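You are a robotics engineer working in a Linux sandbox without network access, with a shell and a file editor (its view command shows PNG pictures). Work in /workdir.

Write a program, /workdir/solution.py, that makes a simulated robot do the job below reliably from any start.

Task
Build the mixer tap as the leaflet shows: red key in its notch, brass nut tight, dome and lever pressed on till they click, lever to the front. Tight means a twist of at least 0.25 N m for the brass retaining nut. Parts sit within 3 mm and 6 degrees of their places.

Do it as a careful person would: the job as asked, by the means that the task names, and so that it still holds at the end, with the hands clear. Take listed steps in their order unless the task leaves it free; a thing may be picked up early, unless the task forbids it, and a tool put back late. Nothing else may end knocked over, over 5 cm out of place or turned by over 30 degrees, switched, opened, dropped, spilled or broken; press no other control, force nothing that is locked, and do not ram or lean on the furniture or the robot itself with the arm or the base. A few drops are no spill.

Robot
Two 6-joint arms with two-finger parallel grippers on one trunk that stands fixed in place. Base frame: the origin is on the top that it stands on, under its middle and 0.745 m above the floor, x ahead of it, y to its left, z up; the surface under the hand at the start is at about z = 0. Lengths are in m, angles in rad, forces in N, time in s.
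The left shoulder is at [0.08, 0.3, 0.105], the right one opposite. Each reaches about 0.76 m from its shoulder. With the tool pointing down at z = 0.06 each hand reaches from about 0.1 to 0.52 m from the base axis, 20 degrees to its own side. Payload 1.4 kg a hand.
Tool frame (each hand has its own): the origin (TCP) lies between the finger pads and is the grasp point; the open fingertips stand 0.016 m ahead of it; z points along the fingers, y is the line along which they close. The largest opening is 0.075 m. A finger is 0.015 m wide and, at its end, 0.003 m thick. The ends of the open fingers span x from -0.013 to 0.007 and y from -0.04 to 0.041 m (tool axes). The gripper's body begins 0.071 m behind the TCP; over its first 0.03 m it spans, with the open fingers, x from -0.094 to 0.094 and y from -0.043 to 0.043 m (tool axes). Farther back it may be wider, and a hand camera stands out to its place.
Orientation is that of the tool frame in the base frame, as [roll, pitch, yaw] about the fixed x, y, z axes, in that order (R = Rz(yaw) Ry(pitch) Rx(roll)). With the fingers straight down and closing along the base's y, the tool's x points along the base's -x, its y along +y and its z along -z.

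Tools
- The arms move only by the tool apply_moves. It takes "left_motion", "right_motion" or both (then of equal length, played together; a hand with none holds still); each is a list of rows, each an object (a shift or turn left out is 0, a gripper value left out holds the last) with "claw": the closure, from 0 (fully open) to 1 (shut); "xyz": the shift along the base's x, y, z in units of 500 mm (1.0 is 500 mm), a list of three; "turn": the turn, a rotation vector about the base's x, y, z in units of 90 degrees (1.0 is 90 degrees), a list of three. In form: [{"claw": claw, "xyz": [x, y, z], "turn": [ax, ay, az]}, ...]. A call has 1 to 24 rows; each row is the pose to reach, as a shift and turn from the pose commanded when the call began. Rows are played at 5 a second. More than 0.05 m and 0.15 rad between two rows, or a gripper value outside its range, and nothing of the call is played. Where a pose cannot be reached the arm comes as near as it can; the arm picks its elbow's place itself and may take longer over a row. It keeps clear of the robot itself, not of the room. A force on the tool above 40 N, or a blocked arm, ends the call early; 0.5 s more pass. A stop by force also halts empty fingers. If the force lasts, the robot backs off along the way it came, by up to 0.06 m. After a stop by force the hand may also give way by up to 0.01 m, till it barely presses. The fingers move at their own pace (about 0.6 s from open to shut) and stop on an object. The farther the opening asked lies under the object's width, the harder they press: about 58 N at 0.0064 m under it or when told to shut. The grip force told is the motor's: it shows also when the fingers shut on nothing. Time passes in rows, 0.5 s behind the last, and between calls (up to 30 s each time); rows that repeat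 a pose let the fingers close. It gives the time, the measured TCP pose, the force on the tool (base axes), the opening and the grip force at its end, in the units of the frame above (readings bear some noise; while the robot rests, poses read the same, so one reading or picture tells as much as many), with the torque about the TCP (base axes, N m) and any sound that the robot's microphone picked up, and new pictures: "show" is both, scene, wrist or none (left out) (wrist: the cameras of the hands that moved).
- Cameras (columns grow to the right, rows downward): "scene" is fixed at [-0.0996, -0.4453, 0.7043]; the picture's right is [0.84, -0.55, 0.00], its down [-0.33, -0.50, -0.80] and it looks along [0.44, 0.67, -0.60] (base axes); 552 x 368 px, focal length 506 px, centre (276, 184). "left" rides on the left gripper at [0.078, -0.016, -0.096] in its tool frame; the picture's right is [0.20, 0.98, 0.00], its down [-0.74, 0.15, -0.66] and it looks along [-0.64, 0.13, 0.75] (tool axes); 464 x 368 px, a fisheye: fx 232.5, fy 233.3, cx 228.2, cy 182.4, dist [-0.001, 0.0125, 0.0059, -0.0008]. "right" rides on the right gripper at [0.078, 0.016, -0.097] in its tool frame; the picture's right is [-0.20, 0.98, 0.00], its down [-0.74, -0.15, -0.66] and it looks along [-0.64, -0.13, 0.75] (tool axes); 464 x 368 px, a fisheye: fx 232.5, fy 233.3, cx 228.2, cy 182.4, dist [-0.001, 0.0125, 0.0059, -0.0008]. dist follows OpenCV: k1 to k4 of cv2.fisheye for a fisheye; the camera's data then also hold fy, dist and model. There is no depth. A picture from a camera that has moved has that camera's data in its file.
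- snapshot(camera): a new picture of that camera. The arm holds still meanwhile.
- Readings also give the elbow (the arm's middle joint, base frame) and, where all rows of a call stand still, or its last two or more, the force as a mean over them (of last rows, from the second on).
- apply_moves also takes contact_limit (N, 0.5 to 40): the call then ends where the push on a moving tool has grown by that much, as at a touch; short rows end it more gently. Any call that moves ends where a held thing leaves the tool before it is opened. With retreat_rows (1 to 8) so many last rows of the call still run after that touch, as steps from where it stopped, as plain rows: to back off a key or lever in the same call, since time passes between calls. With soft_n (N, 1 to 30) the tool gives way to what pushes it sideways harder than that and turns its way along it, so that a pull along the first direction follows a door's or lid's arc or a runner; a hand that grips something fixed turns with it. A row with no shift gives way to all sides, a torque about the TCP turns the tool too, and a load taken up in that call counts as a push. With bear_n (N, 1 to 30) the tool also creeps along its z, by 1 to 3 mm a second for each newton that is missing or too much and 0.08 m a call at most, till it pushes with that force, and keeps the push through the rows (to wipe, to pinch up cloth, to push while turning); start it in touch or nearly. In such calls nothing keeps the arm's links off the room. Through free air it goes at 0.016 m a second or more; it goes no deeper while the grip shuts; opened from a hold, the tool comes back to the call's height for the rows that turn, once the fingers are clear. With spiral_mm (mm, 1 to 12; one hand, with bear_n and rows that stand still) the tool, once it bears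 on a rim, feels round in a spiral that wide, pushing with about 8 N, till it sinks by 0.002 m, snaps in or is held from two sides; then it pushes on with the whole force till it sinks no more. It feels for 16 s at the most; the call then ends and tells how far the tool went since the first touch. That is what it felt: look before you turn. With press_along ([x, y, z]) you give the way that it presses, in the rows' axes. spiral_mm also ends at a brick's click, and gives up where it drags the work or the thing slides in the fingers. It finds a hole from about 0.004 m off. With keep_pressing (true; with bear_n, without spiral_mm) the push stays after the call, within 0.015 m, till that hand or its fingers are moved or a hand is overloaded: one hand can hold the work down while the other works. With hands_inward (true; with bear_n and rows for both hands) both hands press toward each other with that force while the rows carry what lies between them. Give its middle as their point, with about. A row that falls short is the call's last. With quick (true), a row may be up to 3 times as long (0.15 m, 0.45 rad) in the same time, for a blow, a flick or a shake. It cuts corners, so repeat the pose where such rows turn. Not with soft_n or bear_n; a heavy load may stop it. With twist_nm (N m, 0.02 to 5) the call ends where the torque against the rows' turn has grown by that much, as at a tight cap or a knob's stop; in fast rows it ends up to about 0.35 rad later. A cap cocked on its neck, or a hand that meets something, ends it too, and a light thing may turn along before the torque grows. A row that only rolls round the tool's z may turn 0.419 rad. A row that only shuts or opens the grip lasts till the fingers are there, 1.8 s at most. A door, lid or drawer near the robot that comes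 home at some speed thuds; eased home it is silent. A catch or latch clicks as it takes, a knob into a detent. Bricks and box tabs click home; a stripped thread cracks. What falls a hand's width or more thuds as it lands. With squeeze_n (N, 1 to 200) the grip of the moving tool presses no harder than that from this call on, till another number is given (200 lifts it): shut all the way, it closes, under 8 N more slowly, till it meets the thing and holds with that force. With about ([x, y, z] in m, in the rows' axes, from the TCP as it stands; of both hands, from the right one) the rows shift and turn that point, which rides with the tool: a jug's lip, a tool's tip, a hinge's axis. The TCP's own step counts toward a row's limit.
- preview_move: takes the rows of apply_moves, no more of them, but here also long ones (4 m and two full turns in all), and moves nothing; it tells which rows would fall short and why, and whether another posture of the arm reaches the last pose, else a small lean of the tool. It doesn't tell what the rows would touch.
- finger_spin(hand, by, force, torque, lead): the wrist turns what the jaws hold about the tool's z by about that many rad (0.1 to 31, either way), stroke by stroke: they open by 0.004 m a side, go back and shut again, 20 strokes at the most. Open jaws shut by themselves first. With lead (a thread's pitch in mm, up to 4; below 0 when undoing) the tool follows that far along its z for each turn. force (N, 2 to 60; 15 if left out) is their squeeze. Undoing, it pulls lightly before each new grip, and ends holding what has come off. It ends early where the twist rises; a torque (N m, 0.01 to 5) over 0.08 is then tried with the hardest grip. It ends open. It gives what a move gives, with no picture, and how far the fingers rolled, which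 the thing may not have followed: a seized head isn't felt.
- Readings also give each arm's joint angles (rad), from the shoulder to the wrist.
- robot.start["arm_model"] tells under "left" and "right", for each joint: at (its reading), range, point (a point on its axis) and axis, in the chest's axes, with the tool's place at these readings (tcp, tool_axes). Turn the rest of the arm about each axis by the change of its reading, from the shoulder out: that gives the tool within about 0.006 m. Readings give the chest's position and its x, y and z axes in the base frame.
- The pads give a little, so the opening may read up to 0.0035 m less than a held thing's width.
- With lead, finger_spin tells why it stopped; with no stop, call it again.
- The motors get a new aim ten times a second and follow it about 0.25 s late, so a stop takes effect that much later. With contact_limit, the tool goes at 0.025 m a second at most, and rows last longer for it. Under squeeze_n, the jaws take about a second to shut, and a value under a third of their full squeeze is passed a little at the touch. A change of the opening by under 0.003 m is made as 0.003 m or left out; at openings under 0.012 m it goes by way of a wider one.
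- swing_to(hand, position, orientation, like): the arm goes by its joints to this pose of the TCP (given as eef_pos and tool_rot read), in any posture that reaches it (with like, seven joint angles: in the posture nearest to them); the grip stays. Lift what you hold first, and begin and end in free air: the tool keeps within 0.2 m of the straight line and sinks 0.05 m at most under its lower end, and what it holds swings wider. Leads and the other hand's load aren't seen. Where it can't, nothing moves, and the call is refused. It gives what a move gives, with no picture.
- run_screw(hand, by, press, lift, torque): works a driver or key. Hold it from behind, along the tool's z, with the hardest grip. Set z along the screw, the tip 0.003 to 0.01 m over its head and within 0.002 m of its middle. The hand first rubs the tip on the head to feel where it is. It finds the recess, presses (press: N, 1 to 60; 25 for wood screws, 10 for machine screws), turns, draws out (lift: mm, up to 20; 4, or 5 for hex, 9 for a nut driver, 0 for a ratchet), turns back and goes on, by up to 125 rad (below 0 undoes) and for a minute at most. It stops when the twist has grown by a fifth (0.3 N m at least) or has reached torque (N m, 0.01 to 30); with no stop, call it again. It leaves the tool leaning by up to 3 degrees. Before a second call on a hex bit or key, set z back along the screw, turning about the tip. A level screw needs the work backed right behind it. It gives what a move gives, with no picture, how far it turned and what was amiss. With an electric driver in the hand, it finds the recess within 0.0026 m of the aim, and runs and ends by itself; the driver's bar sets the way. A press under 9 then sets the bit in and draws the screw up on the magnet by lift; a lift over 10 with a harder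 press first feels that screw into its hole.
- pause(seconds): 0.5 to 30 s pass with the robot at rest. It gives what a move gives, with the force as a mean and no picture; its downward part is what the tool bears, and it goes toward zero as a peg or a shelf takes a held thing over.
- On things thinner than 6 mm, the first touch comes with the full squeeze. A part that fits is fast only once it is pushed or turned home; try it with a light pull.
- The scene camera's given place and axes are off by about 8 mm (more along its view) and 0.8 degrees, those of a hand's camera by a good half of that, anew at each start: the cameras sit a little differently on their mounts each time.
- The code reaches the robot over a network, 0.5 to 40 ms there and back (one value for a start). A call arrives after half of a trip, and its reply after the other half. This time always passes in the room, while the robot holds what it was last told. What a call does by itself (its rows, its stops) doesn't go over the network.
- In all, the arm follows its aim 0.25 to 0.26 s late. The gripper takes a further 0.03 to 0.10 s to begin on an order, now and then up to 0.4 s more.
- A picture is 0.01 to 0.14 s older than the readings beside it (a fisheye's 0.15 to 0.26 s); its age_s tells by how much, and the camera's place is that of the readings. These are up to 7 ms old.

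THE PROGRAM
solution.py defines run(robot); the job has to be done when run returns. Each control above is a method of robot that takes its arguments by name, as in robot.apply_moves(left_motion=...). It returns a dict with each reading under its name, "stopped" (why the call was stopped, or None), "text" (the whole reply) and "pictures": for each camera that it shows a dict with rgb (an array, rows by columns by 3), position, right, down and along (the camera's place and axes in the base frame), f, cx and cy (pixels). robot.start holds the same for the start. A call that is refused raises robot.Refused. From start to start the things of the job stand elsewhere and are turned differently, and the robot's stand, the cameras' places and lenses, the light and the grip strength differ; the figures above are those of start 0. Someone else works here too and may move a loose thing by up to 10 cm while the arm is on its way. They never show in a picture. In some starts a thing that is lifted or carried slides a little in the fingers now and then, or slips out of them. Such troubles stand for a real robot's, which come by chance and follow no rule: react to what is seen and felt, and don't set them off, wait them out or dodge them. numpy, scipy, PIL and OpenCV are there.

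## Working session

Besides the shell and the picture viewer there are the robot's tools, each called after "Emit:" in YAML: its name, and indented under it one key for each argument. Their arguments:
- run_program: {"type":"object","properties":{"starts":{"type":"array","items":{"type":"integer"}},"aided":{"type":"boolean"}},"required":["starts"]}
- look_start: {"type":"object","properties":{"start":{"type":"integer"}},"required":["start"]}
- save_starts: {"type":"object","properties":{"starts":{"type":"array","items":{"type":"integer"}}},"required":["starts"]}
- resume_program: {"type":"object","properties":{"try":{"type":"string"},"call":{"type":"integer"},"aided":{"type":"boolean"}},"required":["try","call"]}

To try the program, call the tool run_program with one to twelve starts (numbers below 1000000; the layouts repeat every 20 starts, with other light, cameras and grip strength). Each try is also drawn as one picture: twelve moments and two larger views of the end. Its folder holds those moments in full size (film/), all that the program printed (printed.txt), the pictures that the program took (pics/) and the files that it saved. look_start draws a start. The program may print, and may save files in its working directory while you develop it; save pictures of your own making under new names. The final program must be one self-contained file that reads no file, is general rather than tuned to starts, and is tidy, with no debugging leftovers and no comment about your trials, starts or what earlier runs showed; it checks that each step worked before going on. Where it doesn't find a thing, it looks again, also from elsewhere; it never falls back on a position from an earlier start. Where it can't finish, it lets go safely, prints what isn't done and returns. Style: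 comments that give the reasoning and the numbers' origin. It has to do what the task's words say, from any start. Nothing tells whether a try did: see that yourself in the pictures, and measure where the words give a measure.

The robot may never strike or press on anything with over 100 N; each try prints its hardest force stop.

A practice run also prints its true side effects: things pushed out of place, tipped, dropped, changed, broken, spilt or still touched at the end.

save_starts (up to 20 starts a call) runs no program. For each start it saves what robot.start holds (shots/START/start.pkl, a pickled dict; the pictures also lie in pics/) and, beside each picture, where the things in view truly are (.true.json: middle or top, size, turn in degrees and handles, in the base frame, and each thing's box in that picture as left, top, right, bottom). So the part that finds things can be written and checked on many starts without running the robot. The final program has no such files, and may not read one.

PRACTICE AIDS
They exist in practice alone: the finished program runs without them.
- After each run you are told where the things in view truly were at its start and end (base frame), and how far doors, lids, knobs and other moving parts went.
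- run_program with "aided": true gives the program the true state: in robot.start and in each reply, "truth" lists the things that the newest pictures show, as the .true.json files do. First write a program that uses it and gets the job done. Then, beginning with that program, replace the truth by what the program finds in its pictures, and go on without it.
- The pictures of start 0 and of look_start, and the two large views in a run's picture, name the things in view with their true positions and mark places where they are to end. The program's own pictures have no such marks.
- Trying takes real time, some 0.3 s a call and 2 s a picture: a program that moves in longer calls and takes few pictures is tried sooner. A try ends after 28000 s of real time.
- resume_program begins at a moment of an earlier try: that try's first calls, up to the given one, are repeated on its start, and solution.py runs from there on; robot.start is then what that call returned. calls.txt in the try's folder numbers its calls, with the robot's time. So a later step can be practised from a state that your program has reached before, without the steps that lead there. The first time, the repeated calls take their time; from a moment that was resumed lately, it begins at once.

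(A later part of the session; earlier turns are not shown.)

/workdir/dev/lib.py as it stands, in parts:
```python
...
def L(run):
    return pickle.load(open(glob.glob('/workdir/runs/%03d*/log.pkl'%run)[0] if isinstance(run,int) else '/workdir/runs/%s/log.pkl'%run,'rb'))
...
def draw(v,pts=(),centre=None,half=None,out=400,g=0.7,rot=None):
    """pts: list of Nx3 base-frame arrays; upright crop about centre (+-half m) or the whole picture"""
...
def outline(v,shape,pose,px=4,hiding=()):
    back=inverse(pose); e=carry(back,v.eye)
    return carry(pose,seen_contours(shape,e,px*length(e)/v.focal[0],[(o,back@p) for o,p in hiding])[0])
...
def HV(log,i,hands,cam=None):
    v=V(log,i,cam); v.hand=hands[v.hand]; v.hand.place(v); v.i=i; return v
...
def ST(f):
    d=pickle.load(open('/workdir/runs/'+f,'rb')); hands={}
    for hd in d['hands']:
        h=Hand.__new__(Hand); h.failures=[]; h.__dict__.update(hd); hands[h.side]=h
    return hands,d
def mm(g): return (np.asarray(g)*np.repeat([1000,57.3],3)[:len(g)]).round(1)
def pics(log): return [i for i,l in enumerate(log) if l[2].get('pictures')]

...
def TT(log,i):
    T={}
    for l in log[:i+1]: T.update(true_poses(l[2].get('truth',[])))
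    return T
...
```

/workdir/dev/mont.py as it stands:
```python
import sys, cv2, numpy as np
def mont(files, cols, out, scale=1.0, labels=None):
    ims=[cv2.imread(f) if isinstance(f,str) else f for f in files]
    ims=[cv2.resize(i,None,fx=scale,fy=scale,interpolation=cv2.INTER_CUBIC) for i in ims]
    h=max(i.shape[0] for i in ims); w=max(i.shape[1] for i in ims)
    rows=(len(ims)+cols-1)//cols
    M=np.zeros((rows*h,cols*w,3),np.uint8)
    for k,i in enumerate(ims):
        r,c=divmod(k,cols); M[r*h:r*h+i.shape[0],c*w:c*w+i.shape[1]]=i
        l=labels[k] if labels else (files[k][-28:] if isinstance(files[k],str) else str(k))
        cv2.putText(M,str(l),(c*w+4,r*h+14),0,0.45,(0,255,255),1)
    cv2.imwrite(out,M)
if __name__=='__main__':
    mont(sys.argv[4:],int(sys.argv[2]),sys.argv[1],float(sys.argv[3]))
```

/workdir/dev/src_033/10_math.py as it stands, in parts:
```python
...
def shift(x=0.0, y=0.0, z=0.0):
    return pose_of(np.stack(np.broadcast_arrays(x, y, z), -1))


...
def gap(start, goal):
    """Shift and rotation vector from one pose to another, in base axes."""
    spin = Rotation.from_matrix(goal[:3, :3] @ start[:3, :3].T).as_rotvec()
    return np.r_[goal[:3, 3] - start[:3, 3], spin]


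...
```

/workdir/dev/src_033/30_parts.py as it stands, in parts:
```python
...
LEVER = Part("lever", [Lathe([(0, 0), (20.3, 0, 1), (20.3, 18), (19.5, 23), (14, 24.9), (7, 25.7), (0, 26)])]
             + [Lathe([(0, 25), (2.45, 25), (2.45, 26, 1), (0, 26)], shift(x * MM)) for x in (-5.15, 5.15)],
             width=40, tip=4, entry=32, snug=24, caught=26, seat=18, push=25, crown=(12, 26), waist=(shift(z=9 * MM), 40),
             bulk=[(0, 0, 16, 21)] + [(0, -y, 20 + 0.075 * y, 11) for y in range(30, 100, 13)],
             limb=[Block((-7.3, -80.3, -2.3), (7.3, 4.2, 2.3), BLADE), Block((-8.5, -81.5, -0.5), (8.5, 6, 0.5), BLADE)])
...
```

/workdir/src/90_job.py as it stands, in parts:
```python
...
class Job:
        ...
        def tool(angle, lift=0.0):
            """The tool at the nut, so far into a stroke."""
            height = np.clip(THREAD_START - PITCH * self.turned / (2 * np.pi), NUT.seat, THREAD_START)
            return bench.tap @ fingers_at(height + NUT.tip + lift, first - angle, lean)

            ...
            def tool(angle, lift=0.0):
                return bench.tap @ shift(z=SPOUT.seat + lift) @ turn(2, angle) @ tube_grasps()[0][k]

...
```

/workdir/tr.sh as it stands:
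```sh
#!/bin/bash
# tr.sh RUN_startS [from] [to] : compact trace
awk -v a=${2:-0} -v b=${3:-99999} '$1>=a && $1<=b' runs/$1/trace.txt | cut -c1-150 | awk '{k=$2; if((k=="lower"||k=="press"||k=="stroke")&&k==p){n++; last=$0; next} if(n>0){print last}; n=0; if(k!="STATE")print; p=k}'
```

```bash
cd /workdir; cat src/50_rig.py; cat dev/fake.py; cat dev/faults.py; cat dev/drops.py; cat dev/full.py
```

```text
# ---------------------------------------------------------------- keeping clear

# Balls (x, y, z, radius in mm, tool axes) that cover one finger (y from its pad
# outward), and the gripper's body with its motor, the camera and its stalk.
FINGER_BALLS = np.array([(3, 2, 11, 5), (-4, 2, 8, 5), (3, 3, 1, 5), (-5, 3, 0, 5), (-12, 3, -3, 5), (1, 4, -12, 8),
                         (-17, 3, -14, 7), (0, 8, -29, 11), (-24, 6, -29, 11), (-1, 12, -52, 17), (-36, 10, -52, 19),
                         (-58, 8, -50, 13), (-80, 10, -58, 14)]) * MM
HAND_BALLS = np.array([(x, y, -93, 27) for x in (-68, -37, -6) for y in (-32, 0, 32)]
                      + [(-44, 0, -130, 45), (-44, 0, -170, 48), (25, 0, -118, 20), (55, 0, -112, 20),
                         (85, 16, -104, 24), (85, -16, -104, 24)]) * MM
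LINK_RADIUS = 0.05


def hand_balls(opening):
    fingers = np.column_stack([both_fingers(FINGER_BALLS[:, :3], opening), np.tile(FINGER_BALLS[:, 3], 2)])
    return np.vstack([fingers, HAND_BALLS])


def arm_balls(hand, joints, opening, load=None):
    """Centres (base frame) and radii of balls that cover an arm and its load."""
    _, elbow, wrist, _, _, tool = hand.true_links(joints)
    own = hand_balls(opening) if load is None else np.vstack([hand_balls(opening), load])
    part = np.linspace(0, 1, 5)[:, None]
    forearm = elbow[..., None, :3, 3] * (1 - part) + wrist[..., None, :3, 3] * part
    return (np.concatenate([carry(tool, own[:, :3]), forearm], -2), np.r_[own[:, 3], np.full(len(part), LINK_RADIUS)])


def clearance(things, centres, radii):
    """The least distance between balls and things, given as (shape, pose)."""
    least = np.full(centres.shape[:-2], np.inf)
    for shape, pose in things:
        least = np.minimum(least, (distance_to(shape, carry(inverse(pose), centres)) - radii).min(-1))
    return least


# ---------------------------------------------------------------- moving

OPEN = 0.075
JOINT_MARGIN = 0.07     # the command runs ahead of the sagging arm by about this much
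STRETCHED = -0.95       # with a straighter elbow than this, the joints' friction is read as 40 N along the arm
STIFFNESS = np.array([80.0, 80, 80, 10, 10, 10])    # N m per rad that a joint lags, felt on a fixed thing


class Rig:
    """The robot, moved and read in true poses."""

    def __init__(self, robot):
        self.robot, self.reply = robot, robot.start
        self.hands = [Hand(side, robot.start) for side in ("left", "right")]
        self.rng = np.random.default_rng(0)
        self.lead = np.zeros(6)     # how far the command has run ahead of the joints since they last were free
        self.snaps = 0              # of push fits going home, less the pops of any coming loose

    def move(self, hand, rows, **options):
        """Play rows. False if they fell short or met the resistance that was sought; any other stop is a setback."""
        try:
            self.reply = self.robot.apply_moves(**{hand.side + "_motion": rows}, **options)
        except self.robot.Refused as refusal:
            raise Setback("a move was refused: %s" % refusal)
        heard = str(self.reply.get("heard"))
        self.snaps += heard.count("snap") + heard.count("click") - heard.count("pop")
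        stop = self.reply["stopped"]
        if not stop and "out of reach" not in self.reply["text"]:
            return True
        sought = stop and ("torque" in stop or "blocked" in stop and hand.effort.any())
        self.lead, hand.effort = np.zeros(6), np.zeros(6)
        if stop and not sought:
            raise Setback(stop.split(";")[0])
        return False

    def other(self, hand):
        return self.hands[hand is self.hands[0]]

    def tool(self, hand):
        return hand.true_tool(hand.reading(self.reply))

    def joints(self, hand):
        return joints_for(hand.foot, hand.reading(self.reply))

    def opening(self, hand):
        return self.reply[hand.side + "_gripper_width"]

    def holds(self, hand, width):
        # Nut, sleeve and dome differ by only 3 mm. The cartridge's stem may be caught across its corners, 13 mm.
        return width - 2.5 * MM < self.opening(hand) < max(width + 2 * MM, 13.5 * MM)

    def force(self, hand):
        return np.array(self.reply[hand.side + "_contact_force"])

    def torque(self, hand):
        return np.array(self.reply[hand.side + "_moment"])

    def view_of(self, hand, reply):
        view = View(reply["pictures"][hand.side])
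        view.hand, view.reading, view.opening = hand, hand.reading(reply), reply[hand.side + "_gripper_width"]
        hand.place(view)
        return view

    def look(self, hand):
        """A picture, after rows that stand still: it is a quarter second older than its reading."""
        self.move(hand, [{}] * 2, show="wrist")
        return self.view_of(hand, self.reply)

    def jaws(self, hand, opening, squeeze=200):
        self.move(hand, [{"claw": float(np.clip(1 - opening / OPEN, 0, 1))}] * 2, squeeze_n=squeeze)
        return self.opening(hand)

    def play(self, hand, path, **options):
        """Run through joint angles, one set a row.

        Rows count from the last command, and these are reckoned from the last
        reading: so whatever the arm lags behind its command is made up for.
        """
        poses = tool_at(hand.foot, np.asarray(path))
        origin = hand.reading(self.reply)
        for first in range(0, len(poses), 24):
            batch = poses[first:first + 24]
            changes = [gap(origin, pose) for pose in batch]
            rows = [{"xyz": list(change[:3] / 0.5), "turn": list(change[3:] / (90 * DEG))} for change in changes]
            if not self.move(hand, rows, **options):
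                return False
            origin = batch[-1]
        self.lead = self.lead + path[-1] - self.joints(hand)
        return True

    def follow(self, hand, tools, **options):
        """Run through tool poses, one a row."""
        path = hand.joints_to_reach(tools)
        if joint_room(path).min() < 0:
            raise Setback("the %s arm cannot reach along that way" % hand.side)
        return self.play(hand, path, **options)

    def glide(self, hand, goal, step=0.025):
        """Take the tool straight to a goal."""
        change = gap(self.tool(hand), goal)
        self.follow(hand, blend(self.tool(hand), goal, int(max(length(change[:3]) / step, length(change[3:]) / 0.12)) + 1))

    def settle(self, hand, goal, within=0.7 * MM):
        """Glide to a goal in free air and correct till friction has let the tool get there."""
        for share in (1, 1, 0.7, 0.7, 0.7):
            before = self.tool(hand)
            change = gap(before, goal)
            if length(change[:3] * [1, 1, 0.5]) < within and length(change[3:]) < 0.6 * DEG:
                break
            self.glide(hand, moved(before, change * share))
            # Friction alone holds the tool back by under 6 mm.
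            if length(change[:3]) * share > max(6 * MM, 4 * length(gap(before, self.tool(hand))[:3])):
                raise Setback("the %s hand is up against something" % hand.side)
        self.lead = np.zeros(6)

    def bear(self, hand, goal, point, force=(0, 0, 0), torque=(0, 0, 0)):
        """Step toward a goal while bearing on a point with a force and a torque.

        A command that merely lies beyond the work would tip the soft wrist and
        wedge the part. So each joint is led by just what its share of the load bends it.
        """
        joints = self.joints(hand)
        effort = jacobian(joints, point - hand.foot).T @ np.r_[force, torque]
        more, hand.effort = (effort - hand.effort) / STIFFNESS, effort
        aim = np.clip(hand.joints_to_reach(goal) + more + self.lead, JOINT_LOW + 0.04, JOINT_HIGH - 0.04) - self.lead
        return self.play(hand, self.sweep(hand, joints, aim))

    def ease(self, hand):
        """Take the command back to where the arm is, so that it bears on nothing."""
        joints, hand.effort = self.joints(hand), np.zeros(6)
        self.play(hand, self.sweep(hand, joints, joints - self.lead))
        self.lead = np.zeros(6)

    def sweep(self, hand, start, goal):
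        """Joint angles from start to goal, in steps that are short enough for rows."""
        tools = tool_at(hand.foot, np.linspace(start, goal, 13))
        steps = np.array([gap(a, b) for a, b in zip(tools, tools[1:])])
        count = int(12 * max(length(steps[:, :3]).max() / 0.035, length(steps[:, 3:]).max() / 0.12)) + 1
        return np.linspace(start, goal, count + 1)[1:]

    def room(self, hand, joints, things, load=None):
        """The clearances of an arm from things and from the other arm."""
        centres, radii = arm_balls(hand, joints, self.opening(hand), load)
        idle = self.other(hand)
        others, sizes = (part[2 * len(FINGER_BALLS) - 1::2] for part in arm_balls(idle, self.joints(idle), OPEN))
        # The robot itself refuses to bring its arms within some centimetres.
        apart = (length(centres[..., ::3, None, :] - others) - sizes - radii[::3, None]).min((-1, -2)) - 0.05
        return np.stack([clearance(things, centres, radii), apart], -1)

    def way_to(self, hand, goal, things, load):
        """Joint angles from where the arm is to a goal, between which it keeps clear of things."""
        start = self.joints(hand)
        ends = self.room(hand, np.array([start, goal]), things, load=load)
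        for spread in np.linspace(0, 1, 500):
            # Stops on the way are the ends, or what lies between, with shoulder and forearm raised.
            parts = np.sort(self.rng.uniform(-0.3, 1.3, self.rng.integers(1, 4) if spread else 0)).clip(0, 1)
            stops = start + parts[:, None] * (goal - start) + self.rng.normal(size=(len(parts), 6)) * 0.3 * spread * self.rng.random()
            stops += self.rng.uniform(0.1, 0.35 + 1.2 * spread, (len(parts), 1)) \
                * self.rng.uniform([0, -0.7, -0.9, 0, 0, 0], [0, -0.1, 0, 0.6, 0, 0], (len(parts), 6))
            stops[:, 2] = np.maximum(stops[:, 2], STRETCHED + 0.1)
            stops = [start, *np.clip(stops, JOINT_LOW + 0.12, JOINT_HIGH - 0.12), goal]
            path = np.vstack([np.linspace(a, b, 16) for a, b in zip(stops, stops[1:])])
            tcp = tool_at(hand.foot, path)[:, :3, 3]
            # Keep 25 mm off (15 if that is hard), or as much as the nearer end of the way allows.
            wanted = np.min([room + 0.3 * length(tcp - end)[:, None] for room, end in zip(ends, tcp[[0, -1]])], 0)
            wanted = np.minimum(wanted, 0.025 - 0.01 * spread) - 0.002 - 0.004 * spread
            if (self.room(hand, path, things, load=load) >= wanted).all():
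                return stops
        raise Setback("the %s arm finds no clear way" % hand.side)

    def travel(self, hand, goal, things, load=None):
        """Take the arm to joint angles, round whatever is in the way."""
        if joint_room(goal) < 0:
            raise Setback("the %s arm cannot reach that pose" % hand.side)
        for _ in range(3):
            way = self.way_to(hand, goal, things, load)
            self.play(hand, np.vstack([self.sweep(hand, a, b) for a, b in zip(way, way[1:])]))
            if np.abs(self.joints(hand) - goal).max() < 0.12:
                return
        raise Setback("the %s arm does not get where it is sent" % hand.side)
_s=open('/workdir/dev/d0.py').read(); exec(_s[_s.index('def restore('):_s.index('def load_state(')])
def fake_job(run,n,call=None):
    """a Job as it stood at a saved state, without a robot"""
    hands,d=ST('%s/state%d.pkl'%(run,n)); log=L(run)
    job=Job.__new__(Job); rig=job.rig=Rig.__new__(Rig); rig.reply=log[call or n][2]; rig.rng=np.random.default_rng(0); rig.hands=list(hands.values()); rig.lead=d['lead']; rig.snaps=d.get("snaps",max(len(d["done"])-3,0)); job.retrying=False
    restore(job,d,run)
    return job,log
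def trace(*a): pass
def mark(*a): pass
"""inject faults to exercise the recovery paths; the kind is picked from the tap's place"""
def dev(robot):
    st={'todo':None}
    real_press,real_above,real_screw,real_room=Grip.press,Job.press_from_above,Job.screw_down,Job.make_room
    def room(job):
        if st['todo'] is None:
            k=KIND(job.bench.tap[:2,3]); st['todo']=list(FAULTS[k]); print('faults',st['todo'])
        return real_room(job)
    def due(f):
        if f in st['todo']: st['todo'].remove(f); trace('FAULT',f); return True
    def press(grip,base,most):
        if most!=33 and due('weak '+grip.part.name): most=3 if grip.part is not CARTRIDGE else 9
        if most==33 and due('noclick '+grip.part.name): most=0
        return real_press(grip,base,most)
    def screw(job):
        rig=job.rig
        if due('cocked'):
            follow,torque=rig.follow,rig.torque; n=[0]
            def f(hand,tools,**o):
                r=follow(hand,tools,**o)
                if 'twist_nm' in o:
                    n[0]+=1
                    if n[0]==3: rig.torque=lambda h:np.array([0,0,.6]); return False
                return r
            rig.follow=f
            try: return real_screw(job)
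            finally: rig.follow,rig.torque=follow,torque
        if due('abort nut'):
            follow=rig.follow; n=[0]
            def f(hand,tools,**o):
                r=follow(hand,tools,**o)
                if 'twist_nm' in o:
                    n[0]+=1
                    if n[0]==5: raise Setback('abort on purpose')
                return r
            rig.follow=f
            try: return real_screw(job)
            finally: rig.follow=follow
        return real_screw(job)
    Grip.press,Job.screw_down,Job.make_room=press,screw,room
    _inner(robot)
FAULTS=[['weak cartridge','weak dome','weak lever'],['cocked','weak dome','noclick dome'],['abort nut','weak lever','noclick lever']]
TAPS=[((0.282,-0.167),0),((0.323,0.041),1),((0.277,0.183),2),((0.335,-0.018),0),((0.36,0.171),1),((0.367,0.14),2)]
def KIND(p):
    T=[t for t in REC.log[0][2].get('truth',[]) if 'granite' in t['name']]
    c=np.array(T[0]['centre'][:2]) if T else p
    return min(TAPS,key=lambda e:length(np.array(e[0])-c))[1]
ODDS={SPOUT:0.5,CARTRIDGE:0.75,NUT:0.35,DOME:0.5,LEVER:0.4}
def arm_drop(job,rng):
    rig=job.rig; real=rig.move
    def move(hand,rows,**o):
        if job.grip is None or job.grip.hand is not hand or len(rows)<4 or 'claw' in rows[0]: return real(hand,rows,**o)
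        rig.move=real
        k=int(rng.integers(1,len(rows))); rows=[dict(r) for r in rows[:k+4]]
        rows[k]['claw']=float(1-(job.grip.part.width+0.007)/OPEN)
        real(hand,rows,**o); trace('DROP',job.grip.part.name,k,len(rows))
        raise Setback('dropped on purpose')
    rig.move=move
def dev(robot):
    real_take=Job.take; st={}
    def take(job,part,move,by_waist=False):
        real_take(job,part,move,by_waist)
        if not st:
            st['rng']=np.random.default_rng(int(abs(job.bench.tap[0,3])*1e6)); st['todo']=[p for p in PARTS if st['rng'].random()<ODDS[p]]
            print('to drop',[p.name for p in st['todo']])
        if part in st['todo']: st['todo'].remove(part); arm_drop(job,st['rng'])
    Job.take=take
    _inner(robot)
```

```bash
cd /workdir; ls runs | tail -45; for r in 034_start44 034_start46 034_start47 034_start48 034_start49 035_start44 035_start45 035_start49 035_start50 035_start51 035_start53; do echo == $r; n=$(grep -n 'plan lever' runs/$r/trace.txt | head -1 | cut -d: -f1); tail -n +$n runs/$r/trace.txt | grep -E ' (held|plan|setback|on tap|STATE in)' | cut -c1-160 | head -14; done
```

```text
031_start20
031_start21
031_start22
031_start23
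031_start24
031_start25
031_start26
031_start27
031_start28
031_start29
031_start30
031_start31
032_start32
032_start33
032_start34
032_start35
032_start36
032_start37
032_start38
032_start39
032_start40
032_start41
032_start42
032_start43
033_start44
033_start45
033_start46
033_start47
033_start48
033_start49
033_start50
033_start51
033_start52
033_start53
034_start44
034_start46
034_start47
034_start48
034_start49
035_start44
035_start45
035_start49
035_start50
035_start51
035_start53
== 034_start44
444 plan lever right 3.59 12.00 False False
458 held [0.7 -0.6 -1.5 -0.2 -0.2 -0.2] 0.60 T([0.28, -0.393, 0.072], -90.0, 1, 0.055)
460 held [-0.1 -0.1 0.1 -0.4 -2.6 -0.9] 0.56 T([0.338, -0.405, 0.077], -1.0, 1, 0.06)
471 plan lever right 2.97 20.00 True False
484 held [-0 -0.3 -0.5 -0.1 -0.4 -0.7] 0.69 T([0.337, -0.402, 0.071], -1.0, 1, 0.055)
487 held [0.3 -0.1 0.9 0 3 -0.6] 0.64 T([0.279, -0.17, 0.215], 128.0, 5, 0.194)
489 held [-0.7 -0.7 1.4 -0 2.7 1.6] 0.66 T([0.281, -0.169, 0.203], 127.0, 2, 0.185)
492 held [-0.2 -0.3 0.5 -0.1 1.2 0.5] 0.70 T([0.278, -0.168, 0.198], 128.0, 1, 0.181)
498 STATE in
510 on tap lever [-0.7 -0.6 16 1.6 -1.5 0.4] 0.54 [-0.1 -0.2 15.7 4.3 -4.9 -0] 0.69 T([0.279, -0.169, 0.177], 128.0, 0, 0.162)
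510 setback the lever does not sit as it should
== 034_start46
494 plan lever left 4.87 28.00 True False
509 held [0 -0.1 -1.1 -0.1 -1.5 0.2] 0.51 T([0.324, -0.105, 0.066], -91.0, 1, 0.049)
511 held [-0.9 -0.2 1.4 -0.1 -2.4 0] 0.52 T([0.344, 0.11, 0.219], -46.0, 3, 0.2)
517 held [0.4 -0 0.1 0.1 1.1 0.3] 0.52 T([0.342, 0.115, 0.206], -45.0, 0, 0.19)
520 held [0 -0.1 0.1 0.1 0.2 0.1] 0.54 T([0.343, 0.112, 0.197], -45.0, 1, 0.18)
527 STATE in
540 on tap lever [0.1 0.5 17 0.6 0.5 1] 0.57 [0.4 -0.1 17.9 0.4 2.5 0.9] 0.55 T([0.345, 0.113, 0.177], -45.0, 0, 0.162)
== 034_start47
32 plan lever aside 3.96
43 held [0.6 -0.3 -3.4 -0.1 -1.6 -0.2] 0.49 T([0.323, -0.048, 0.07], -89.0, 1, 0.053)
45 held [0.3 -0.4 -0.3 -0.2 -0.3 0.1] 0.52 T([0.159, -0.042, 0.071], -1.0, 2, 0.054)
56 plan spout left 0.89 20.00 True False
71 held [-0.4 0.5 -0.5 0.5 -0.1 -0.1] 0.45 T([0.38, 0.493, 0.077], 94.0, 17, 0.001)
73 held [0.6 0.2 1.2 0.5 19.6 -0.4] 0.64 T([0.387, 0.061, 0.185], 18.0, 19, 0.107)
78 held [0.3 0.2 -1.6 -0.8 -2.5 0.5] 0.66 T([0.384, 0.054, 0.203], 16.0, 3, 0.154)
83 held [-0.2 0 0.2 -0.3 0.1 0.2] 0.66 T([0.386, 0.053, 0.192], 16.0, 1, 0.145)
89 held [0 -0 -0 -0 0 0] 0.66 T([0.387, 0.052, 0.19], 16.0, 0, 0.144)
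102 held [-0.4 -0.3 -0.6 -0.3 0.6 0.2] 0.57 T([0.386, 0.052, 0.165], 16.0, 4, 0.112)
109 held [0.4 -0 -0.4 -0.6 1.3 0.5] 0.66 T([0.385, 0.053, 0.159], 16.0, 3, 0.108)
117 held [0.1 0.1 -0.2 -0.2 0.1 0.2] 0.66 T([0.385, 0.053, 0.149], 16.0, 2, 0.101)
120 setback the spout hangs on an edge, 33 mm over its seat
140 held [-0.6 -0.2 2.1 0.7 -1.7 -0.4] 0.53 T([0.425, 0.081, 0.214], 52.0, 1, 0.167)
== 034_start48
41 plan lever aside 11.16
56 held [0.3 -0.5 -0.7 0 -3.4 0.6] 0.58 T([0.343, -0.002, 0.069], -91.0, 1, 0.053)
58 held [1.1 -0.3 -1.1 0.3 2.5 0.7] 0.51 T([0.162, -0.044, 0.074], -2.0, 3, 0.055)
70 plan spout left 2.99 24.00 True False
88 held [1.3 0.1 -0.1 -1.4 2.5 -1.4] 0.49 T([0.449, 0.431, 0.061], 11.0, 19, -0.018)
90 held [0.5 -0 -0.8 0.7 2.1 0.2] 0.61 T([0.374, 0.132, 0.222], -13.0, 3, 0.171)
93 held [0.1 -0.2 0.3 0.4 -1 -0.2] 0.57 T([0.371, 0.126, 0.199], -14.0, 0, 0.154)
96 held [-0.2 -0 -0.4 0.1 1.8 0.2] 0.57 T([0.37, 0.126, 0.194], -14.0, 1, 0.147)
106 held [0 -0.1 -0.1 0.3 3.4 0.4] 0.68 T([0.37, 0.124, 0.188], -15.0, 2, 0.139)
128 STATE in
142 on tap spout [-0.1 0.2 -75.3 2.3 0.2 -0.7] 0.53 [-0.1 0.4 -76.2 2.8 0.7 -0.5] 0.55 T([0.367, 0.128, 0.113], -16.0, 1, 0.065)
142 plan cartridge left 4.05 32.00 True False
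156 held [-1.7 -0.2 -0.6 -0 0.8 0] 0.62 T([0.451, 0.001, 0.093], -89.0, 1, 0.059)
158 held [-0.1 0.1 0.5 0.1 0.3 -0] 0.50 T([0.386, 0.202, 0.207], -17.0, 1, 0.173)
== 034_start49
357 plan lever right 4.62 12.00 False False
375 held [1.6 -0.5 -1.4 -0.1 0 0.2] 0.50 T([0.286, -0.019, 0.068], -81.0, 2, 0.05)
377 held [0.9 -0.3 -0.5 0.1 -1.4 0.3] 0.57 T([0.241, -0.098, 0.079], 29.0, 1, 0.063)
387 plan lever left 3.56 28.00 True False
401 held [-0.5 0.9 -2.2 0 -1.8 -0.2] 0.50 T([0.24, -0.096, 0.066], 29.0, 1, 0.05)
403 held [2 0.3 1 0.3 4.2 0.7] 0.43 T([0.272, 0.177, 0.223], 105.0, 1, 0.206)
409 held [-1.6 0.3 0.2 0.2 2.9 0.5] 0.44 T([0.277, 0.183, 0.206], 107.0, 2, 0.189)
412 held [-0.6 0.2 0.8 0.3 2.2 0.4] 0.49 T([0.271, 0.182, 0.202], 107.0, 6, 0.18)
419 STATE in
431 on tap lever [-0 -0.5 17.3 1.2 -0.1 0.8] 0.41 [-0 -0.1 16.8 4.6 -0.5 0.3] 0.48 T([0.273, 0.182, 0.177], 107.0, 0, 0.162)
== 035_start44
529 plan lever right 4.65 12.00 False False
539 !! stopped in row 3 (right hand): the held thing left the tool; the commanded pose is now the  
539 setback stopped in row 3 (right hand): the held thing left the tool
583 plan lever right 6.78 12.00 False False
597 held [-0.4 -0.1 0.5 0.1 0 -0.2] 0.50 T([0.364, -0.402, 0.068], -92.0, 1, 0.052)
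599 held [-0.2 -0.3 -1.5 -0.1 -1.2 0] 0.58 T([0.313, -0.462, 0.075], 0.0, 5, 0.055)
610 plan lever right 3.89 20.00 True False
623 held [-0.2 -0.3 0.2 -0.3 -0.1 -0.8] 0.61 T([0.307, -0.461, 0.069], 1.0, 1, 0.053)
626 held [-0.3 -0 1.4 0.1 1.9 0.1] 0.61 T([0.281, -0.174, 0.219], 127.0, 2, 0.202)
630 held [-0.5 -0.4 1.4 -0.1 1.9 0.7] 0.61 T([0.279, -0.169, 0.204], 128.0, 2, 0.187)
636 held [-0.2 -0.2 0.6 -0.2 0.5 0.3] 0.62 T([0.277, -0.169, 0.199], 129.0, 3, 0.18)
644 STATE in
656 on tap lever [-0.8 -0.2 19.9 0.8 -0.8 -1.1] 0.50 [0.1 -0.4 18.1 7.2 -7 -2.1] 0.65 T([0.281, -0.171, 0.177], 126.0, 5, 0.156)
679 on tap lever [-0.4 0 18.9 0 -0.4 -0.7] 0.60 [-0.4 -0.1 18.1 0.6 -2.8 -0.9] 0.64 T([0.28, -0.171, 0.177], 126.0, 0, 0.162)
== 035_start45
611 plan lever right 6.99 44.00 True False
625 held [-0.8 0.1 1.1 0.1 0.9 0.1] 0.50 T([0.34, -0.152, 0.069], -90.0, 1, 0.052)
627 held [-1.3 0.2 1.8 0.3 -0.4 0.6] 0.42 T([0.332, 0.037, 0.219], -3.0, 2, 0.201)
631 held [-0.6 0.2 1.3 0 0 0] 0.43 T([0.327, 0.039, 0.206], -2.0, 1, 0.188)
635 held [-0.6 0.1 0.8 -0 -0.2 0.1] 0.44 T([0.327, 0.038, 0.199], -2.0, 2, 0.182)
645 held [-0.6 0 0.6 -0.1 -0.3 0.1] 0.45 T([0.329, 0.037, 0.19], -2.0, 2, 0.172)
683 held [0.7 0.5 -3.4 0.5 -7.8 0.2] 0.42 T([0.331, 0.032, 0.186], -1.0, 7, 0.162)
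683 setback the lever has slipped in the fingers on its way down
698 held [2 -0.2 -3 -0.7 -0.2 -0.1] 0.45 T([0.318, -0.304, 0.076], -88.0, 2, 0.058)
708 plan lever right 4.36 36.00 True False
725 held [1.1 -0.4 -2 -0.7 -0.8 0] 0.33 T([0.322, -0.303, 0.071], -90.0, 1, 0.055)
727 held [-0 -0.3 0.5 -1.1 -0 -0.2] 0.45 T([0.325, 0.039, 0.218], -5.0, 1, 0.202)
730 held [-0.1 -0.1 0.1 -0.4 -0.3 -0.2] 0.46 T([0.322, 0.043, 0.204], -6.0, 2, 0.187)
733 held [0.3 -0.1 -0.3 -0.2 -0.2 -0.2] 0.47 T([0.32, 0.044, 0.199], -6.0, 2, 0.183)
== 035_start49
409 plan lever right 4.50 12.00 False False
425 held [0.3 -0.6 -2.3 -0.1 -0.2 0.4] 0.51 T([0.285, -0.02, 0.068], -80.0, 2, 0.05)
427 held [1 -0.3 -0.7 0 -1.4 0.4] 0.58 T([0.244, -0.098, 0.08], 29.0, 1, 0.064)
437 plan lever left 3.53 28.00 True False
452 held [1.7 0.3 -1.4 -0.2 -4.9 -0.4] 0.46 T([0.241, -0.096, 0.066], 29.0, 1, 0.049)
454 held [0.2 0.1 0.1 0.1 3.9 0.3] 0.39 T([0.274, 0.177, 0.224], 105.0, 4, 0.204)
458 held [2 -0.1 2.1 0.1 -1 0.4] 0.40 T([0.276, 0.184, 0.207], 106.0, 2, 0.19)
461 held [0.8 -0 -0.3 -0 -0.3 0.2] 0.40 T([0.278, 0.184, 0.202], 106.0, 2, 0.184)
471 held [0.9 0 -0.8 -0 -0.4 0.1] 0.39 T([0.278, 0.185, 0.19], 106.0, 2, 0.172)
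498 STATE in
505 on tap lever [-0.1 0.5 -2.1 0.2 -0.1 1.4] 0.29 [0.2 0.1 7.4 8.5 -1.1 1.5] 0.29 T([0.441, 0.089, 0.021], -10.0, 177, 0.002)
508 setback the tap is not where it was
553 plan lever left 8.20 145.00 True True
564 setback the lever is not where it was
== 035_start50
684 plan lever right 4.15 24.00 True False
696 held [-0 -0.3 -0.7 -0.2 -1 -1] 0.61 T([0.384, -0.229, 0.067], 88.0, 2, 0.05)
698 held [0 -0.3 1.1 -0.1 3.6 -0] 0.68 T([0.338, -0.023, 0.216], 166.0, 5, 0.195)
701 held [0.2 -0.2 -0.2 0.1 0 -0.1] 0.67 T([0.335, -0.023, 0.202], 166.0, 2, 0.185)
705 held [0 -0.1 -0 0.1 0.1 -0.1] 0.66 T([0.334, -0.023, 0.197], 166.0, 1, 0.18)
710 STATE in
720 on tap lever [-0.7 -0 19.2 -0.3 -0.4 -0.4] 0.68 [-0.5 -0.1 19.1 -0.6 -1.2 -0.2] 0.69 T([0.335, -0.021, 0.178], 166.0, 0, 0.162)
746 on tap lever [0.1 0.1 18.6 -1.4 0.3 1.2] 0.51 [-0 0.1 18.5 -2 0.7 1.6] 0.53 T([0.334, -0.021, 0.177], 167.0, 0, 0.162)
== 035_start51
603 plan lever left 4.02 24.00 True False
616 held [-1.1 0.9 -0.4 0.5 -1.7 0.1] 0.46 T([0.336, -0.037, 0.069], -90.0, 1, 0.053)
618 held [0 0.3 1 0.1 -0 -0] 0.51 T([0.364, 0.167, 0.222], -88.0, 1, 0.205)
623 held [0.2 0.2 -0.2 0 -0.3 0] 0.51 T([0.364, 0.169, 0.206], -88.0, 2, 0.188)
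625 held [-0.1 0.1 -0.1 -0.1 -0.2 0] 0.53 T([0.364, 0.169, 0.197], -88.0, 2, 0.179)
632 STATE in
645 on tap lever [-0 0.1 17.5 -0.1 -0.1 1.7] 0.61 [0 0.1 17.3 -0.6 -0.4 1.9] 0.61 T([0.364, 0.169, 0.177], -88.0, 0, 0.162)
== 035_start53
432 plan lever left 3.86 24.00 True False
448 held [-0.6 0.4 -0.8 0.6 -0.3 -0.2] 0.38 T([0.31, -0.058, 0.067], -92.0, 1, 0.05)
450 held [0.5 -0.1 0.4 -0.3 0.8 -0.1] 0.44 T([0.371, 0.133, 0.22], -168.0, 1, 0.204)
453 held [-0.3 0.1 -0 0.3 -0.4 -0.1] 0.43 T([0.37, 0.135, 0.203], -169.0, 1, 0.186)
456 held [0 0 0.1 0.1 0.1 -0.1] 0.46 T([0.37, 0.134, 0.196], -168.0, 0, 0.18)
462 held [-0 0 -0 0.1 0 -0.1] 0.46 T([0.369, 0.134, 0.19], -168.0, 1, 0.174)
472 STATE in
482 on tap lever [0.8 -0.5 18.1 0.2 0.7 -0.3] 0.62 [0.8 0.6 17.9 2.9 0.4 -1.7] 0.64 T([0.368, 0.135, 0.178], -168.0, 0, 0.162)
502 on tap lever [-0.1 -0.5 18 0 -0.5 -1.6] 0.51 [0.2 -0.5 18.2 0.2 -1 -1.7] 0.51 T([0.369, 0.135, 0.178], -169.0, 0, 0.162)
502 setback the lever does not go home
533 plan lever left 4.47 28.00 True False
545 held [1.1 0.2 -1.4 0.1 0.5 0.1] 0.40 T([0.367, 0.138, 0.226], -169.0, 0, 0.21)
547 held [-0 0.1 0.1 0.1 -0.1 0.1] 0.40 T([0.369, 0.138, 0.216], -168.0, 0, 0.2)
551 held [0.3 0 -0.6 0.2 -0.4 0.2] 0.43 T([0.368, 0.135, 0.204], -168.0, 1, 0.187)
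```

```bash
cd /workdir; cat src/70_plan.py
```

```text
# ---------------------------------------------------------------- choosing grasps

PAD = np.array([3, 0, 9]) * MM      # tool axes; where the pads bear
PAD_OVER_TIP = 8.5 * MM             # over the fingers' lowest corner, at any lean that is used
COMPASS = np.arange(0, 360, 7.5) * DEG
HEADINGS, LEANS = (grid.ravel() for grid in np.meshgrid(COMPASS, np.arange(8, 45, 4) * DEG))
LIFT = 0.05         # the hand comes straight down on a loose part from this height
HOVER = 0.025       # and brings a part to this height over its entry
TUBE_GAPE = 0.055
BRUSHING = -3 * MM  # the balls are thicker than the fingers: a part that lies close by something can still be had

Move = collections.namedtuple("Move", "cost hand grasp place")
NO_MOVE = Move(np.inf, None, None, None)


def fingers_at(height, heading, lean):
    """Tool poses with the pads on the z axis and the fingertips at a height."""
    return shift(z=height + PAD_OVER_TIP) @ leaning(heading, lean) @ shift(*-PAD)


def grasps(part):
    """Tool poses in the part's axes."""
    return fingers_at(part.tip, HEADINGS, LEANS)


def load_of(part, held):
    """The balls that cover a part, for its pose in the tool's axes."""
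    return np.column_stack([carry(held, part.bulk[:, :3]), part.bulk[:, 3]])


def tightness(room, least=2 * MM):
    return np.where(room > least, (5 * MM / np.maximum(room, 2 * MM)) ** 3 + np.maximum(2 * MM - room, 0) / (0.1 * MM), np.inf)


def lean_costs():
    """At a lean of about 16 degrees the wrist is right over the work."""
    return ((LEANS - 16 * DEG) / (16 * DEG)) ** 2


@functools.lru_cache(None)
def own_costs(part):
    """The cost of each grasp wherever the part is."""
    costs = lean_costs()
    if part is CARTRIDGE:
        costs[np.abs(np.sin(2 * HEADINGS)) > 0.01] = np.inf
    if part is LEVER:
        # The blade's direction shows best if it points at the camera, or away from it between the fingers.
        costs += (np.cos(HEADINGS) / np.where(np.sin(HEADINGS) < 0, 0.25, 0.55)) ** 2
    if part.limb:
        for opening in (part.width, (part.width + part.gape) / 2, part.gape):
            balls = hand_balls(opening)
            tools = shift(z=np.linspace(0, LIFT, 6))[:, None] @ grasps(part)
            room = (distance_to(part.limb, carry(tools, balls[:, :3])) - balls[:, 3]).min((0, -1))
            costs += tightness(room) / 3
    return costs


def strain(hand, *tools):
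    """How awkward it is to reach all of these tool poses; infinite out of reach."""
    joints = joints_for(hand.foot, inverse(hand.base) @ np.array(tools)) - hand.offsets
    room = joint_room(joints, STRETCHED).min(0)
    # The farther out the arm is stretched, the less is known of its sag.
    reach = length(tools[0][..., :2, 3] - hand.foot[:2])
    cost = (0.12 / np.maximum(room, 0.01)) ** 2 + (np.maximum(reach - 0.3, 0) / 0.15) ** 2 + (joints[0, ..., 4] / 0.6) ** 2
    # After a setback, another way is worth some effort.
    for failure in hand.failures:
        apart = (tools[0] - failure)[..., :3, :] / np.column_stack([np.full((3, 3), 0.6), (0.05, 0.05, 0.1)])
        cost = cost + 3 * np.exp(-(apart ** 2).sum((-1, -2)))
    return np.where(room > JOINT_MARGIN, cost, np.inf)


def reach_costs(hand, pose, tools, lift, opening, things, least=2 * MM):
    """The cost of coming down along a pose's z to tool poses that are given in its axes."""
    tools = pose @ shift(z=np.linspace(0, lift, 4))[:, None] @ tools
    costs = strain(hand, tools[0], tools[-1])
    within = np.isfinite(costs)
    if within.any():
        costs[within] += tightness(clearance(things, *arm_balls(hand, hand.joints_to_reach(tools[:, within]), opening)).min(0), least)
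    return costs


def part_room(part, poses, things):
    return clearance(things, carry(poses, part.bulk[:, :3]), part.bulk[:, 3])


def lift_for(bench, part):
    """How far a loose part has to go up to be free: farther if it hangs on the tap."""
    pose = bench.loose[part]
    return max(LIFT, (bench.tap[2, 3] + part.entry + HOVER - pose[2, 3]) * bench.over_tap(pose))


def pick_costs(hands, bench, part):
    """For each hand and grasp, the cost of taking a loose part."""
    return own_costs(part) + [reach_costs(hand, bench.loose[part], grasps(part), lift_for(bench, part), part.gape,
                                          bench.things(part), BRUSHING) for hand in hands]


def swivel_room(bench, start, ends):
    """The cost of what the tube comes near to as the spout swivels from one yaw to others."""
    ways = bench.tap @ shift(z=SPOUT.seat) @ turn(2, np.linspace(start, ends, 20))
    return tightness(part_room(SPOUT, ways, bench.fixtures()).min(0) / 4)


def fitting_costs(hand, bench, part, tools):
    """For grasps that go round the compass, the cost of putting the part on the tap, and the part's yaw there."""
    costs = reach_costs(hand, bench.tap @ shift(z=part.seat), tools, part.entry - part.seat + HOVER, part.gape, bench.things(part))
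    yaws = wrap(COMPASS)
    # The spout can go on askew and be swivelled to the front then.
    extra = 1.5 + np.abs(yaws) + swivel_room(bench, 0, yaws) if part is SPOUT else np.full(len(yaws), np.inf if part.keyed else 0)
    extra[0] = 0
    table = np.array([np.roll(costs.reshape(-1, len(yaws)), -k, 1).ravel() + more for k, more in enumerate(extra)])
    return table.min(0), yaws[table.argmin(0)]


@functools.lru_cache(None)
def tube_grasps():
    """Tool poses in the spout's axes that take its tube from above, and what each costs."""
    tools, costs = [], []
    along = np.abs(np.sin(HEADINGS)) > np.cos(16 * DEG)
    for out, roll in itertools.product((0.095, 0.125, 0.15), np.arange(-30, 31, 15) * DEG):
        tools.append(shift(0, -out, 0.0178 + 0.414 * out) @ turn(1, roll) @ fingers_at(-0.014, HEADINGS[along], LEANS[along]))
        costs.append(lean_costs()[along] + (np.cos(HEADINGS[along]) / 0.25) ** 2 + (roll / 0.35) ** 2 + (0.15 - out) / 0.04)
    return np.vstack(tools), np.concatenate(costs)


def swivel_costs(hand, bench, yaws):
    """For each grasp of the tube, the cost of leading it through these yaws."""
    tools, costs = tube_grasps()
    return costs + np.max([reach_costs(hand, bench.tap @ shift(z=SPOUT.seat) @ turn(2, yaw), tools, LIFT, TUBE_GAPE,
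                                       bench.things(SPOUT)) for yaw in yaws], 0)


def spare_places(bench, part):
    """Poses on level ground, clear of all else, at which a part can wait."""
    spots = level_grid(np.array([0.31, 0, 0]), (5, 14), 0.03).reshape(-1, 3)
    poses = (pose_of(spots)[:, None] @ turn(2, COMPASS[::4]) @ part.stances[0]).reshape(-1, 4, 4)
    under = carry(poses, part.bulk[:, :3])[:, :, None] + (part.bulk[:, 3, None, None] + 0.012) * BALL
    floors = bench.floor_at(under[..., :2]).reshape(len(poses), -1)
    poses = (shift(z=floors[:, 0]) @ poses)[np.ptp(floors, axis=1) == 0]
    standing = [(ROOM[1:], shift()), (RESTS + LEAFLET, bench.board), (bench.tap_shape(part)[1:], bench.tap)] + bench.others(part)
    return poses[part_room(part, poses, standing) > 0.015]


def best_few(hands, tools, costs):
    """For each hand that has any: its cheapest grasps and their costs."""
    picked = [(hand, np.argsort(own)[:min(40, np.isfinite(own).sum())], own) for hand, own in zip(hands, costs)]
    return [(hand, tools[some], own[some]) for hand, some, own in picked if len(some)]


def relay(hands, bench, part, carriers, limit=np.inf):
    """The best move of a part to a spare place from which it can go on to the tap, if one costs less than a limit.

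    carriers lists hands with the grasps that they may bring it with, and their costs so far.
    """
    things, places, gape = bench.things(part), spare_places(bench, part), max(part.width, part.waist_width) + GAPE
    takers = best_few(hands, grasps(part), [own_costs(part) + fitting_costs(hand, bench, part, grasps(part))[0] for hand in hands])
    if not (carriers and takers):
        return NO_MOVE
    # Reach alone bounds a place's cost from below; clearance is checked for the best only.
    bounds = sum(np.min([(costs + strain(hand, places[:, None] @ tools)).min(1) for hand, tools, costs in leg], 0)
                 for leg in (carriers, takers))
    best = NO_MOVE
    for index in np.argsort(bounds)[:60]:
        if bounds[index] >= min(best.cost - 0.3, limit):
            break
        there, onward = ([costs + reach_costs(hand, places[index], tools, LIFT, gape, things) for hand, tools, costs in leg]
                         for leg in (carriers, takers))
        for (hand, tools, _), costs in zip(carriers, there):
            total = costs.min() + np.concatenate(onward).min()
            if total < min(best.cost, limit):
                best = Move(total, hand, tools[costs.argmin()], places[index])
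    return best


def resting_place(hands, bench, part, hand, grasp):
    """The best move of a part that a hand has with this grasp to a spare place."""
    return relay(hands, bench, part, [(hand, grasp[None], np.zeros(1))])


def plan(hands, bench, part, detour):
    """The best next move of a loose part: onto the tap, or to a place on its way.

    A stop on the way lets the other hand take over, or the same hand take it
    from another side. It costs detour more, for each pick is a risk.
    """
    tools, picks = grasps(part), pick_costs(hands, bench, part)
    costs = picks + [fitting_costs(hand, bench, part, tools)[0] for hand in hands]
    side, k = np.unravel_index(costs.argmin(), costs.shape)
    if costs.min() > detour + picks.min():
        move = relay(hands, bench, part, best_few(hands, tools, picks), costs.min() - detour)
        if move.hand is not None:
            return move
    if not np.isfinite(costs.min()):
        raise Setback("no hand can bring the %s to the tap" % part.name)
    return Move(costs.min(), hands[side], tools[k], None)
```

```bash
cd /workdir; ./tr.sh 035_start49 437 510; ls runs/035_start49 | head -50; cat > dev/lv1.py <<'EOF'
exec(open('/workdir/dev/lib.py').read())
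run=sys.argv[1]; a,b=int(sys.argv[2]),int(sys.argv[3])
log=L(run); fs=sorted(glob.glob('/workdir/runs/%s/state*.pkl'%run),key=lambda f:int(f.split('state')[-1][:-4]))
f=[x for x in fs if int(x.split('state')[-1][:-4])>=a and pickle.load(open(x,'rb'))['grip']][0]
hands,d=ST(f.split('runs/')[1]); held=d['grip'][2]; hand=d['grip'][0]
ims=[]
for i in pics(log):
    if a<=i<=b and hand in log[i][2]['pictures']:
        v=HV(log,i,hands,hand); T=TT(log,i)['lever']
        P=v.tool@held
        c=(P@shift(0,-.03,.015))[:3,3]
        ims.append(draw(v,[],c,0.07,out=500)); ims.append(draw(v,[outline(v,LEVER.shape,P)],c,0.07,out=500))
        print(i,mm(gap(T,P)))
im=np.vstack([np.hstack(ims[0::2]),np.hstack(ims[1::2])]); cv2.imwrite('/workdir/viz/lv1.png',im)
EOF
OMP_NUM_THREADS=1 python3 dev/lv1.py 035_start49 452 461
```

```text
437 plan lever left 3.53 28.00 True False
443 see lever [-2.7 -1.7 0.9 0 0 -0.4] 0.43 T([0.242, -0.098, 0.025], 30.0, 0, 0.009)
445 see lever [2.8 -2.3 -0.8 0 0 -0.6] 0.41 T([0.242, -0.098, 0.025], 30.0, 0, 0.009)
448 see lever [0.8 -1.7 -4.3 0 0 0.2] 0.36 T([0.242, -0.098, 0.025], 30.0, 0, 0.009)
452 held [1.7 0.3 -1.4 -0.2 -4.9 -0.4] 0.46 T([0.241, -0.096, 0.066], 29.0, 1, 0.049)
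454 held [0.2 0.1 0.1 0.1 3.9 0.3] 0.39 T([0.274, 0.177, 0.224], 105.0, 4, 0.204)
454 see tap [1.2 1.8 0.7 -0.2 0.4 0.1] 0.54
458 held [2 -0.1 2.1 0.1 -1 0.4] 0.40 T([0.276, 0.184, 0.207], 106.0, 2, 0.19)
458 see tap [-0.2 -0 -0.2 0 0.1 -0] 0.54
461 held [0.8 -0 -0.3 -0 -0.3 0.2] 0.40 T([0.278, 0.184, 0.202], 106.0, 2, 0.184)
461 see tap [-0.6 0.2 0.1 -0.1 -0.1 -0.2] 0.53
464 lower [0 0.9 34.1 0.1 -0.1 -0.2] [0.7 0.8 -1] T([0.277, 0.185, 0.199], 106.0, 3, 0.181)
470 lower [-0.4 -0.2 24.1 -0.5 0.5 -0] [-0.7 1.2 5.7] T([0.278, 0.185, 0.19], 106.0, 2, 0.172)
471 held [0.9 0 -0.8 -0 -0.4 0.1] 0.39 T([0.278, 0.185, 0.19], 106.0, 2, 0.172)
472 dab [0.6 -0 24.4 -0.1 -0.3 0.2] [-0.3 -0.3 6.8] [-0.25 -0.75] T([0.278, 0.184, 0.189], 106.0, 3, 0.17)
473 dab [-0.3 -0.9 24.2 0.2 0.2 0.2] [-0.5 0.2 6.5] [-0.5 -1] T([0.279, 0.184, 0.189], 106.0, 4, 0.17)
474 dab [-0.9 0.1 24.3 0 0.3 -0.4] [0.5 0.4 6.7] [0.75 1.75] T([0.279, 0.184, 0.189], 106.0, 3, 0.17)
475 dab [0.2 1.6 24.2 -0.3 0 0.2] [0.8 -0.6 5.9] [0.75 1.75] T([0.277, 0.185, 0.189], 107.0, 3, 0.17)
476 dab [0.2 0.1 24.3 0.1 -0.2 -0.2] [0 -0.6 8.9] [-0.25 -2] T([0.278, 0.184, 0.189], 106.0, 3, 0.17)
477 dab [-0.1 -1.8 24.3 0.1 -0.2 0.2] [0.1 0.2 5.5] [-0.5 -2] T([0.28, 0.185, 0.189], 106.0, 4, 0.169)
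478 dab [-0.2 -1.3 24.3 -0.3 0.5 -0.3] [-1 1.8 1] [1.5 1.25] T([0.28, 0.185, 0.189], 106.0, 3, 0.17)
479 dab [1 1.1 24.3 0.1 0.2 0.1] [1 0.1 5.4] [1.5 1.25] T([0.278, 0.185, 0.189], 107.0, 3, 0.17)
480 dab [-0 -0.7 24.3 0.2 -0.1 0.2] [-0.2 0.5 4.5] [-1.5 -1.75] T([0.279, 0.184, 0.189], 106.0, 4, 0.169)
481 dab [-0.7 -0.3 24.2 0.1 -0.1 -0.2] [-0.4 0.2 5.5] [-1.5 -1.75] T([0.279, 0.184, 0.189], 106.0, 4, 0.17)
482 dab [0.3 3 23.7 0.3 -0.3 -0.5] [0.5 -0.8 6.1] [0.75 2.75] T([0.276, 0.183, 0.188], 106.0, 4, 0.168)
483 dab [-0.7 1.9 24.1 0.5 -0 -0.1] [-1 -2.2 7.6] [-1.5 -2] T([0.277, 0.183, 0.189], 106.0, 4, 0.168)
484 dab [-0.7 1.8 24 0.9 0.3 -0.1] [-2 -0.8 6.4] [-1.5 -2] T([0.277, 0.183, 0.188], 106.0, 4, 0.168)
485 dab [-0.6 1.6 24 0.8 -0.2 -0.1] [-3.5 -0.6 7] [-1.5 -2] T([0.277, 0.183, 0.188], 106.0, 4, 0.168)
486 dab [-0.6 1.3 24.2 0.7 0.2 -0.3] [-3.4 -1.4 10.3] [-1.5 -2] T([0.277, 0.183, 0.188], 106.0, 4, 0.168)
487 dab [-0.5 1.1 24.2 0.7 -0.4 -0.4] [-5.6 -1 8.3] [-1.5 -2] T([0.277, 0.182, 0.188], 106.0, 4, 0.168)
488 dab [-0.6 1 24.1 0.6 0.1 -0.3] [-6.3 -1.1 8.3] [-1.5 -2] T([0.277, 0.182, 0.188], 106.0, 4, 0.168)
489 dab [-0.7 0.9 24.1 0.7 -0.3 -0.1] [-5.1 -0.3 9.4] [-1.5 -2] T([0.277, 0.182, 0.188], 106.0, 5, 0.167)
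490 dab [-0.9 0.8 24.1 0.6 0.3 -0.5] [-6.7 -0.5 10.4] [-1.5 -2] T([0.277, 0.182, 0.188], 106.0, 4, 0.168)
491 dab [-0.8 0.6 24.1 0.6 -0.4 0] [-8.3 -0.6 11.1] [-1.5 -2] T([0.277, 0.182, 0.188], 106.0, 5, 0.167)
492 dab [-1.1 0.4 24.1 0.3 0.2 -0.2] [-6.3 -0.3 11.5] [-1.5 -2] T([0.277, 0.182, 0.188], 106.0, 4, 0.168)
493 dab [-1.1 0.1 24 0.7 0.1 -0.2] [-6.4 -0.9 13.3] [-1.5 -2] T([0.277, 0.182, 0.188], 106.0, 5, 0.167)
494 dab [-1.1 -0.2 24 0.3 0.2 -0.5] [-9.3 -1.6 12.8] [-1.25 -2.25] T([0.277, 0.182, 0.188], 105.0, 4, 0.168)
495 dab [-1 -0.4 24 0.2 -0.2 -0.2] [-9.6 -2.3 12.7] [-1.25 -2.25] T([0.277, 0.182, 0.188], 106.0, 5, 0.168)
496 dab [-1 -0.4 24 0.4 0.1 -0.1] [-9.3 -1 11.1] [-1.25 -2.5] T([0.277, 0.182, 0.188], 106.0, 5, 0.167)
497 dab [-1.5 -0.9 23.4 0.6 -0.2 -0.2] [-8.9 -1.1 13] [-1.25 -2.5] T([0.278, 0.182, 0.186], 106.0, 7, 0.163)
498 dab [-2 -3.9 21.2 -0.3 0.1 0.2] [-8 -1.8 9.1] [-1 -2.75] T([0.279, 0.183, 0.174], 105.0, 22, 0.135)
498 FAULT weak lever
499 press [-6.4 -34 13.7 -5.8 -0.6 3.1] [-0.1 -0.7 0] 0.00 T([0.313, 0.188, 0.166], 109.0, 22, 0.128)
501 press [-4.2 -37.4 12.7 -0.2 -0.3 0.2] [-1.7 -1 1.3] 2.50 T([0.317, 0.19, 0.163], 105.0, 24, 0.123)
505 see tap [0 -0 -0.5 -0.1 -0.2 0.2] 0.72
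505 on tap lever [-0.1 0.5 -2.1 0.2 -0.1 1.4] 0.29 [0.2 0.1 7.4 8.5 -1.1 1.5] 0.29 T([0.441, 0.089, 0.021], -10.0, 177, 0.002)
508 see tap [-0.4 0.6 -1.8 -1.1 -0.3 -0.5] 0.28
508 setback the tap is not where it was
calls.txt
film
film.png
first.pkl
log.pkl
pics
printed.txt
solution.py
state1002.pkl
state102.pkl
state1030.pkl
state1066.pkl
state114.pkl
state132.pkl
state152.pkl
state171.pkl
state184.pkl
state204.pkl
state275.pkl
state358.pkl
state375.pkl
state395.pkl
state409.pkl
state452.pkl
state498.pkl
state553.pkl
state610.pkl
state625.pkl
state66.pkl
state697.pkl
state713.pkl
state746.pkl
state763.pkl
state832.pkl
state849.pkl
state927.pkl
trace.txt
452 [ 0.  -1.5 -3.2 -3.9 -0.7  0.6]
454 [ 2.5 -1.4 -3.3  0.5 -0.8  0.8]
458 [ 3.1 -1.8 -5.2 -0.3 -3.4  1. ]
461 [ 2.2 -1.7 -4.7 -0.  -2.7  1.1]
```

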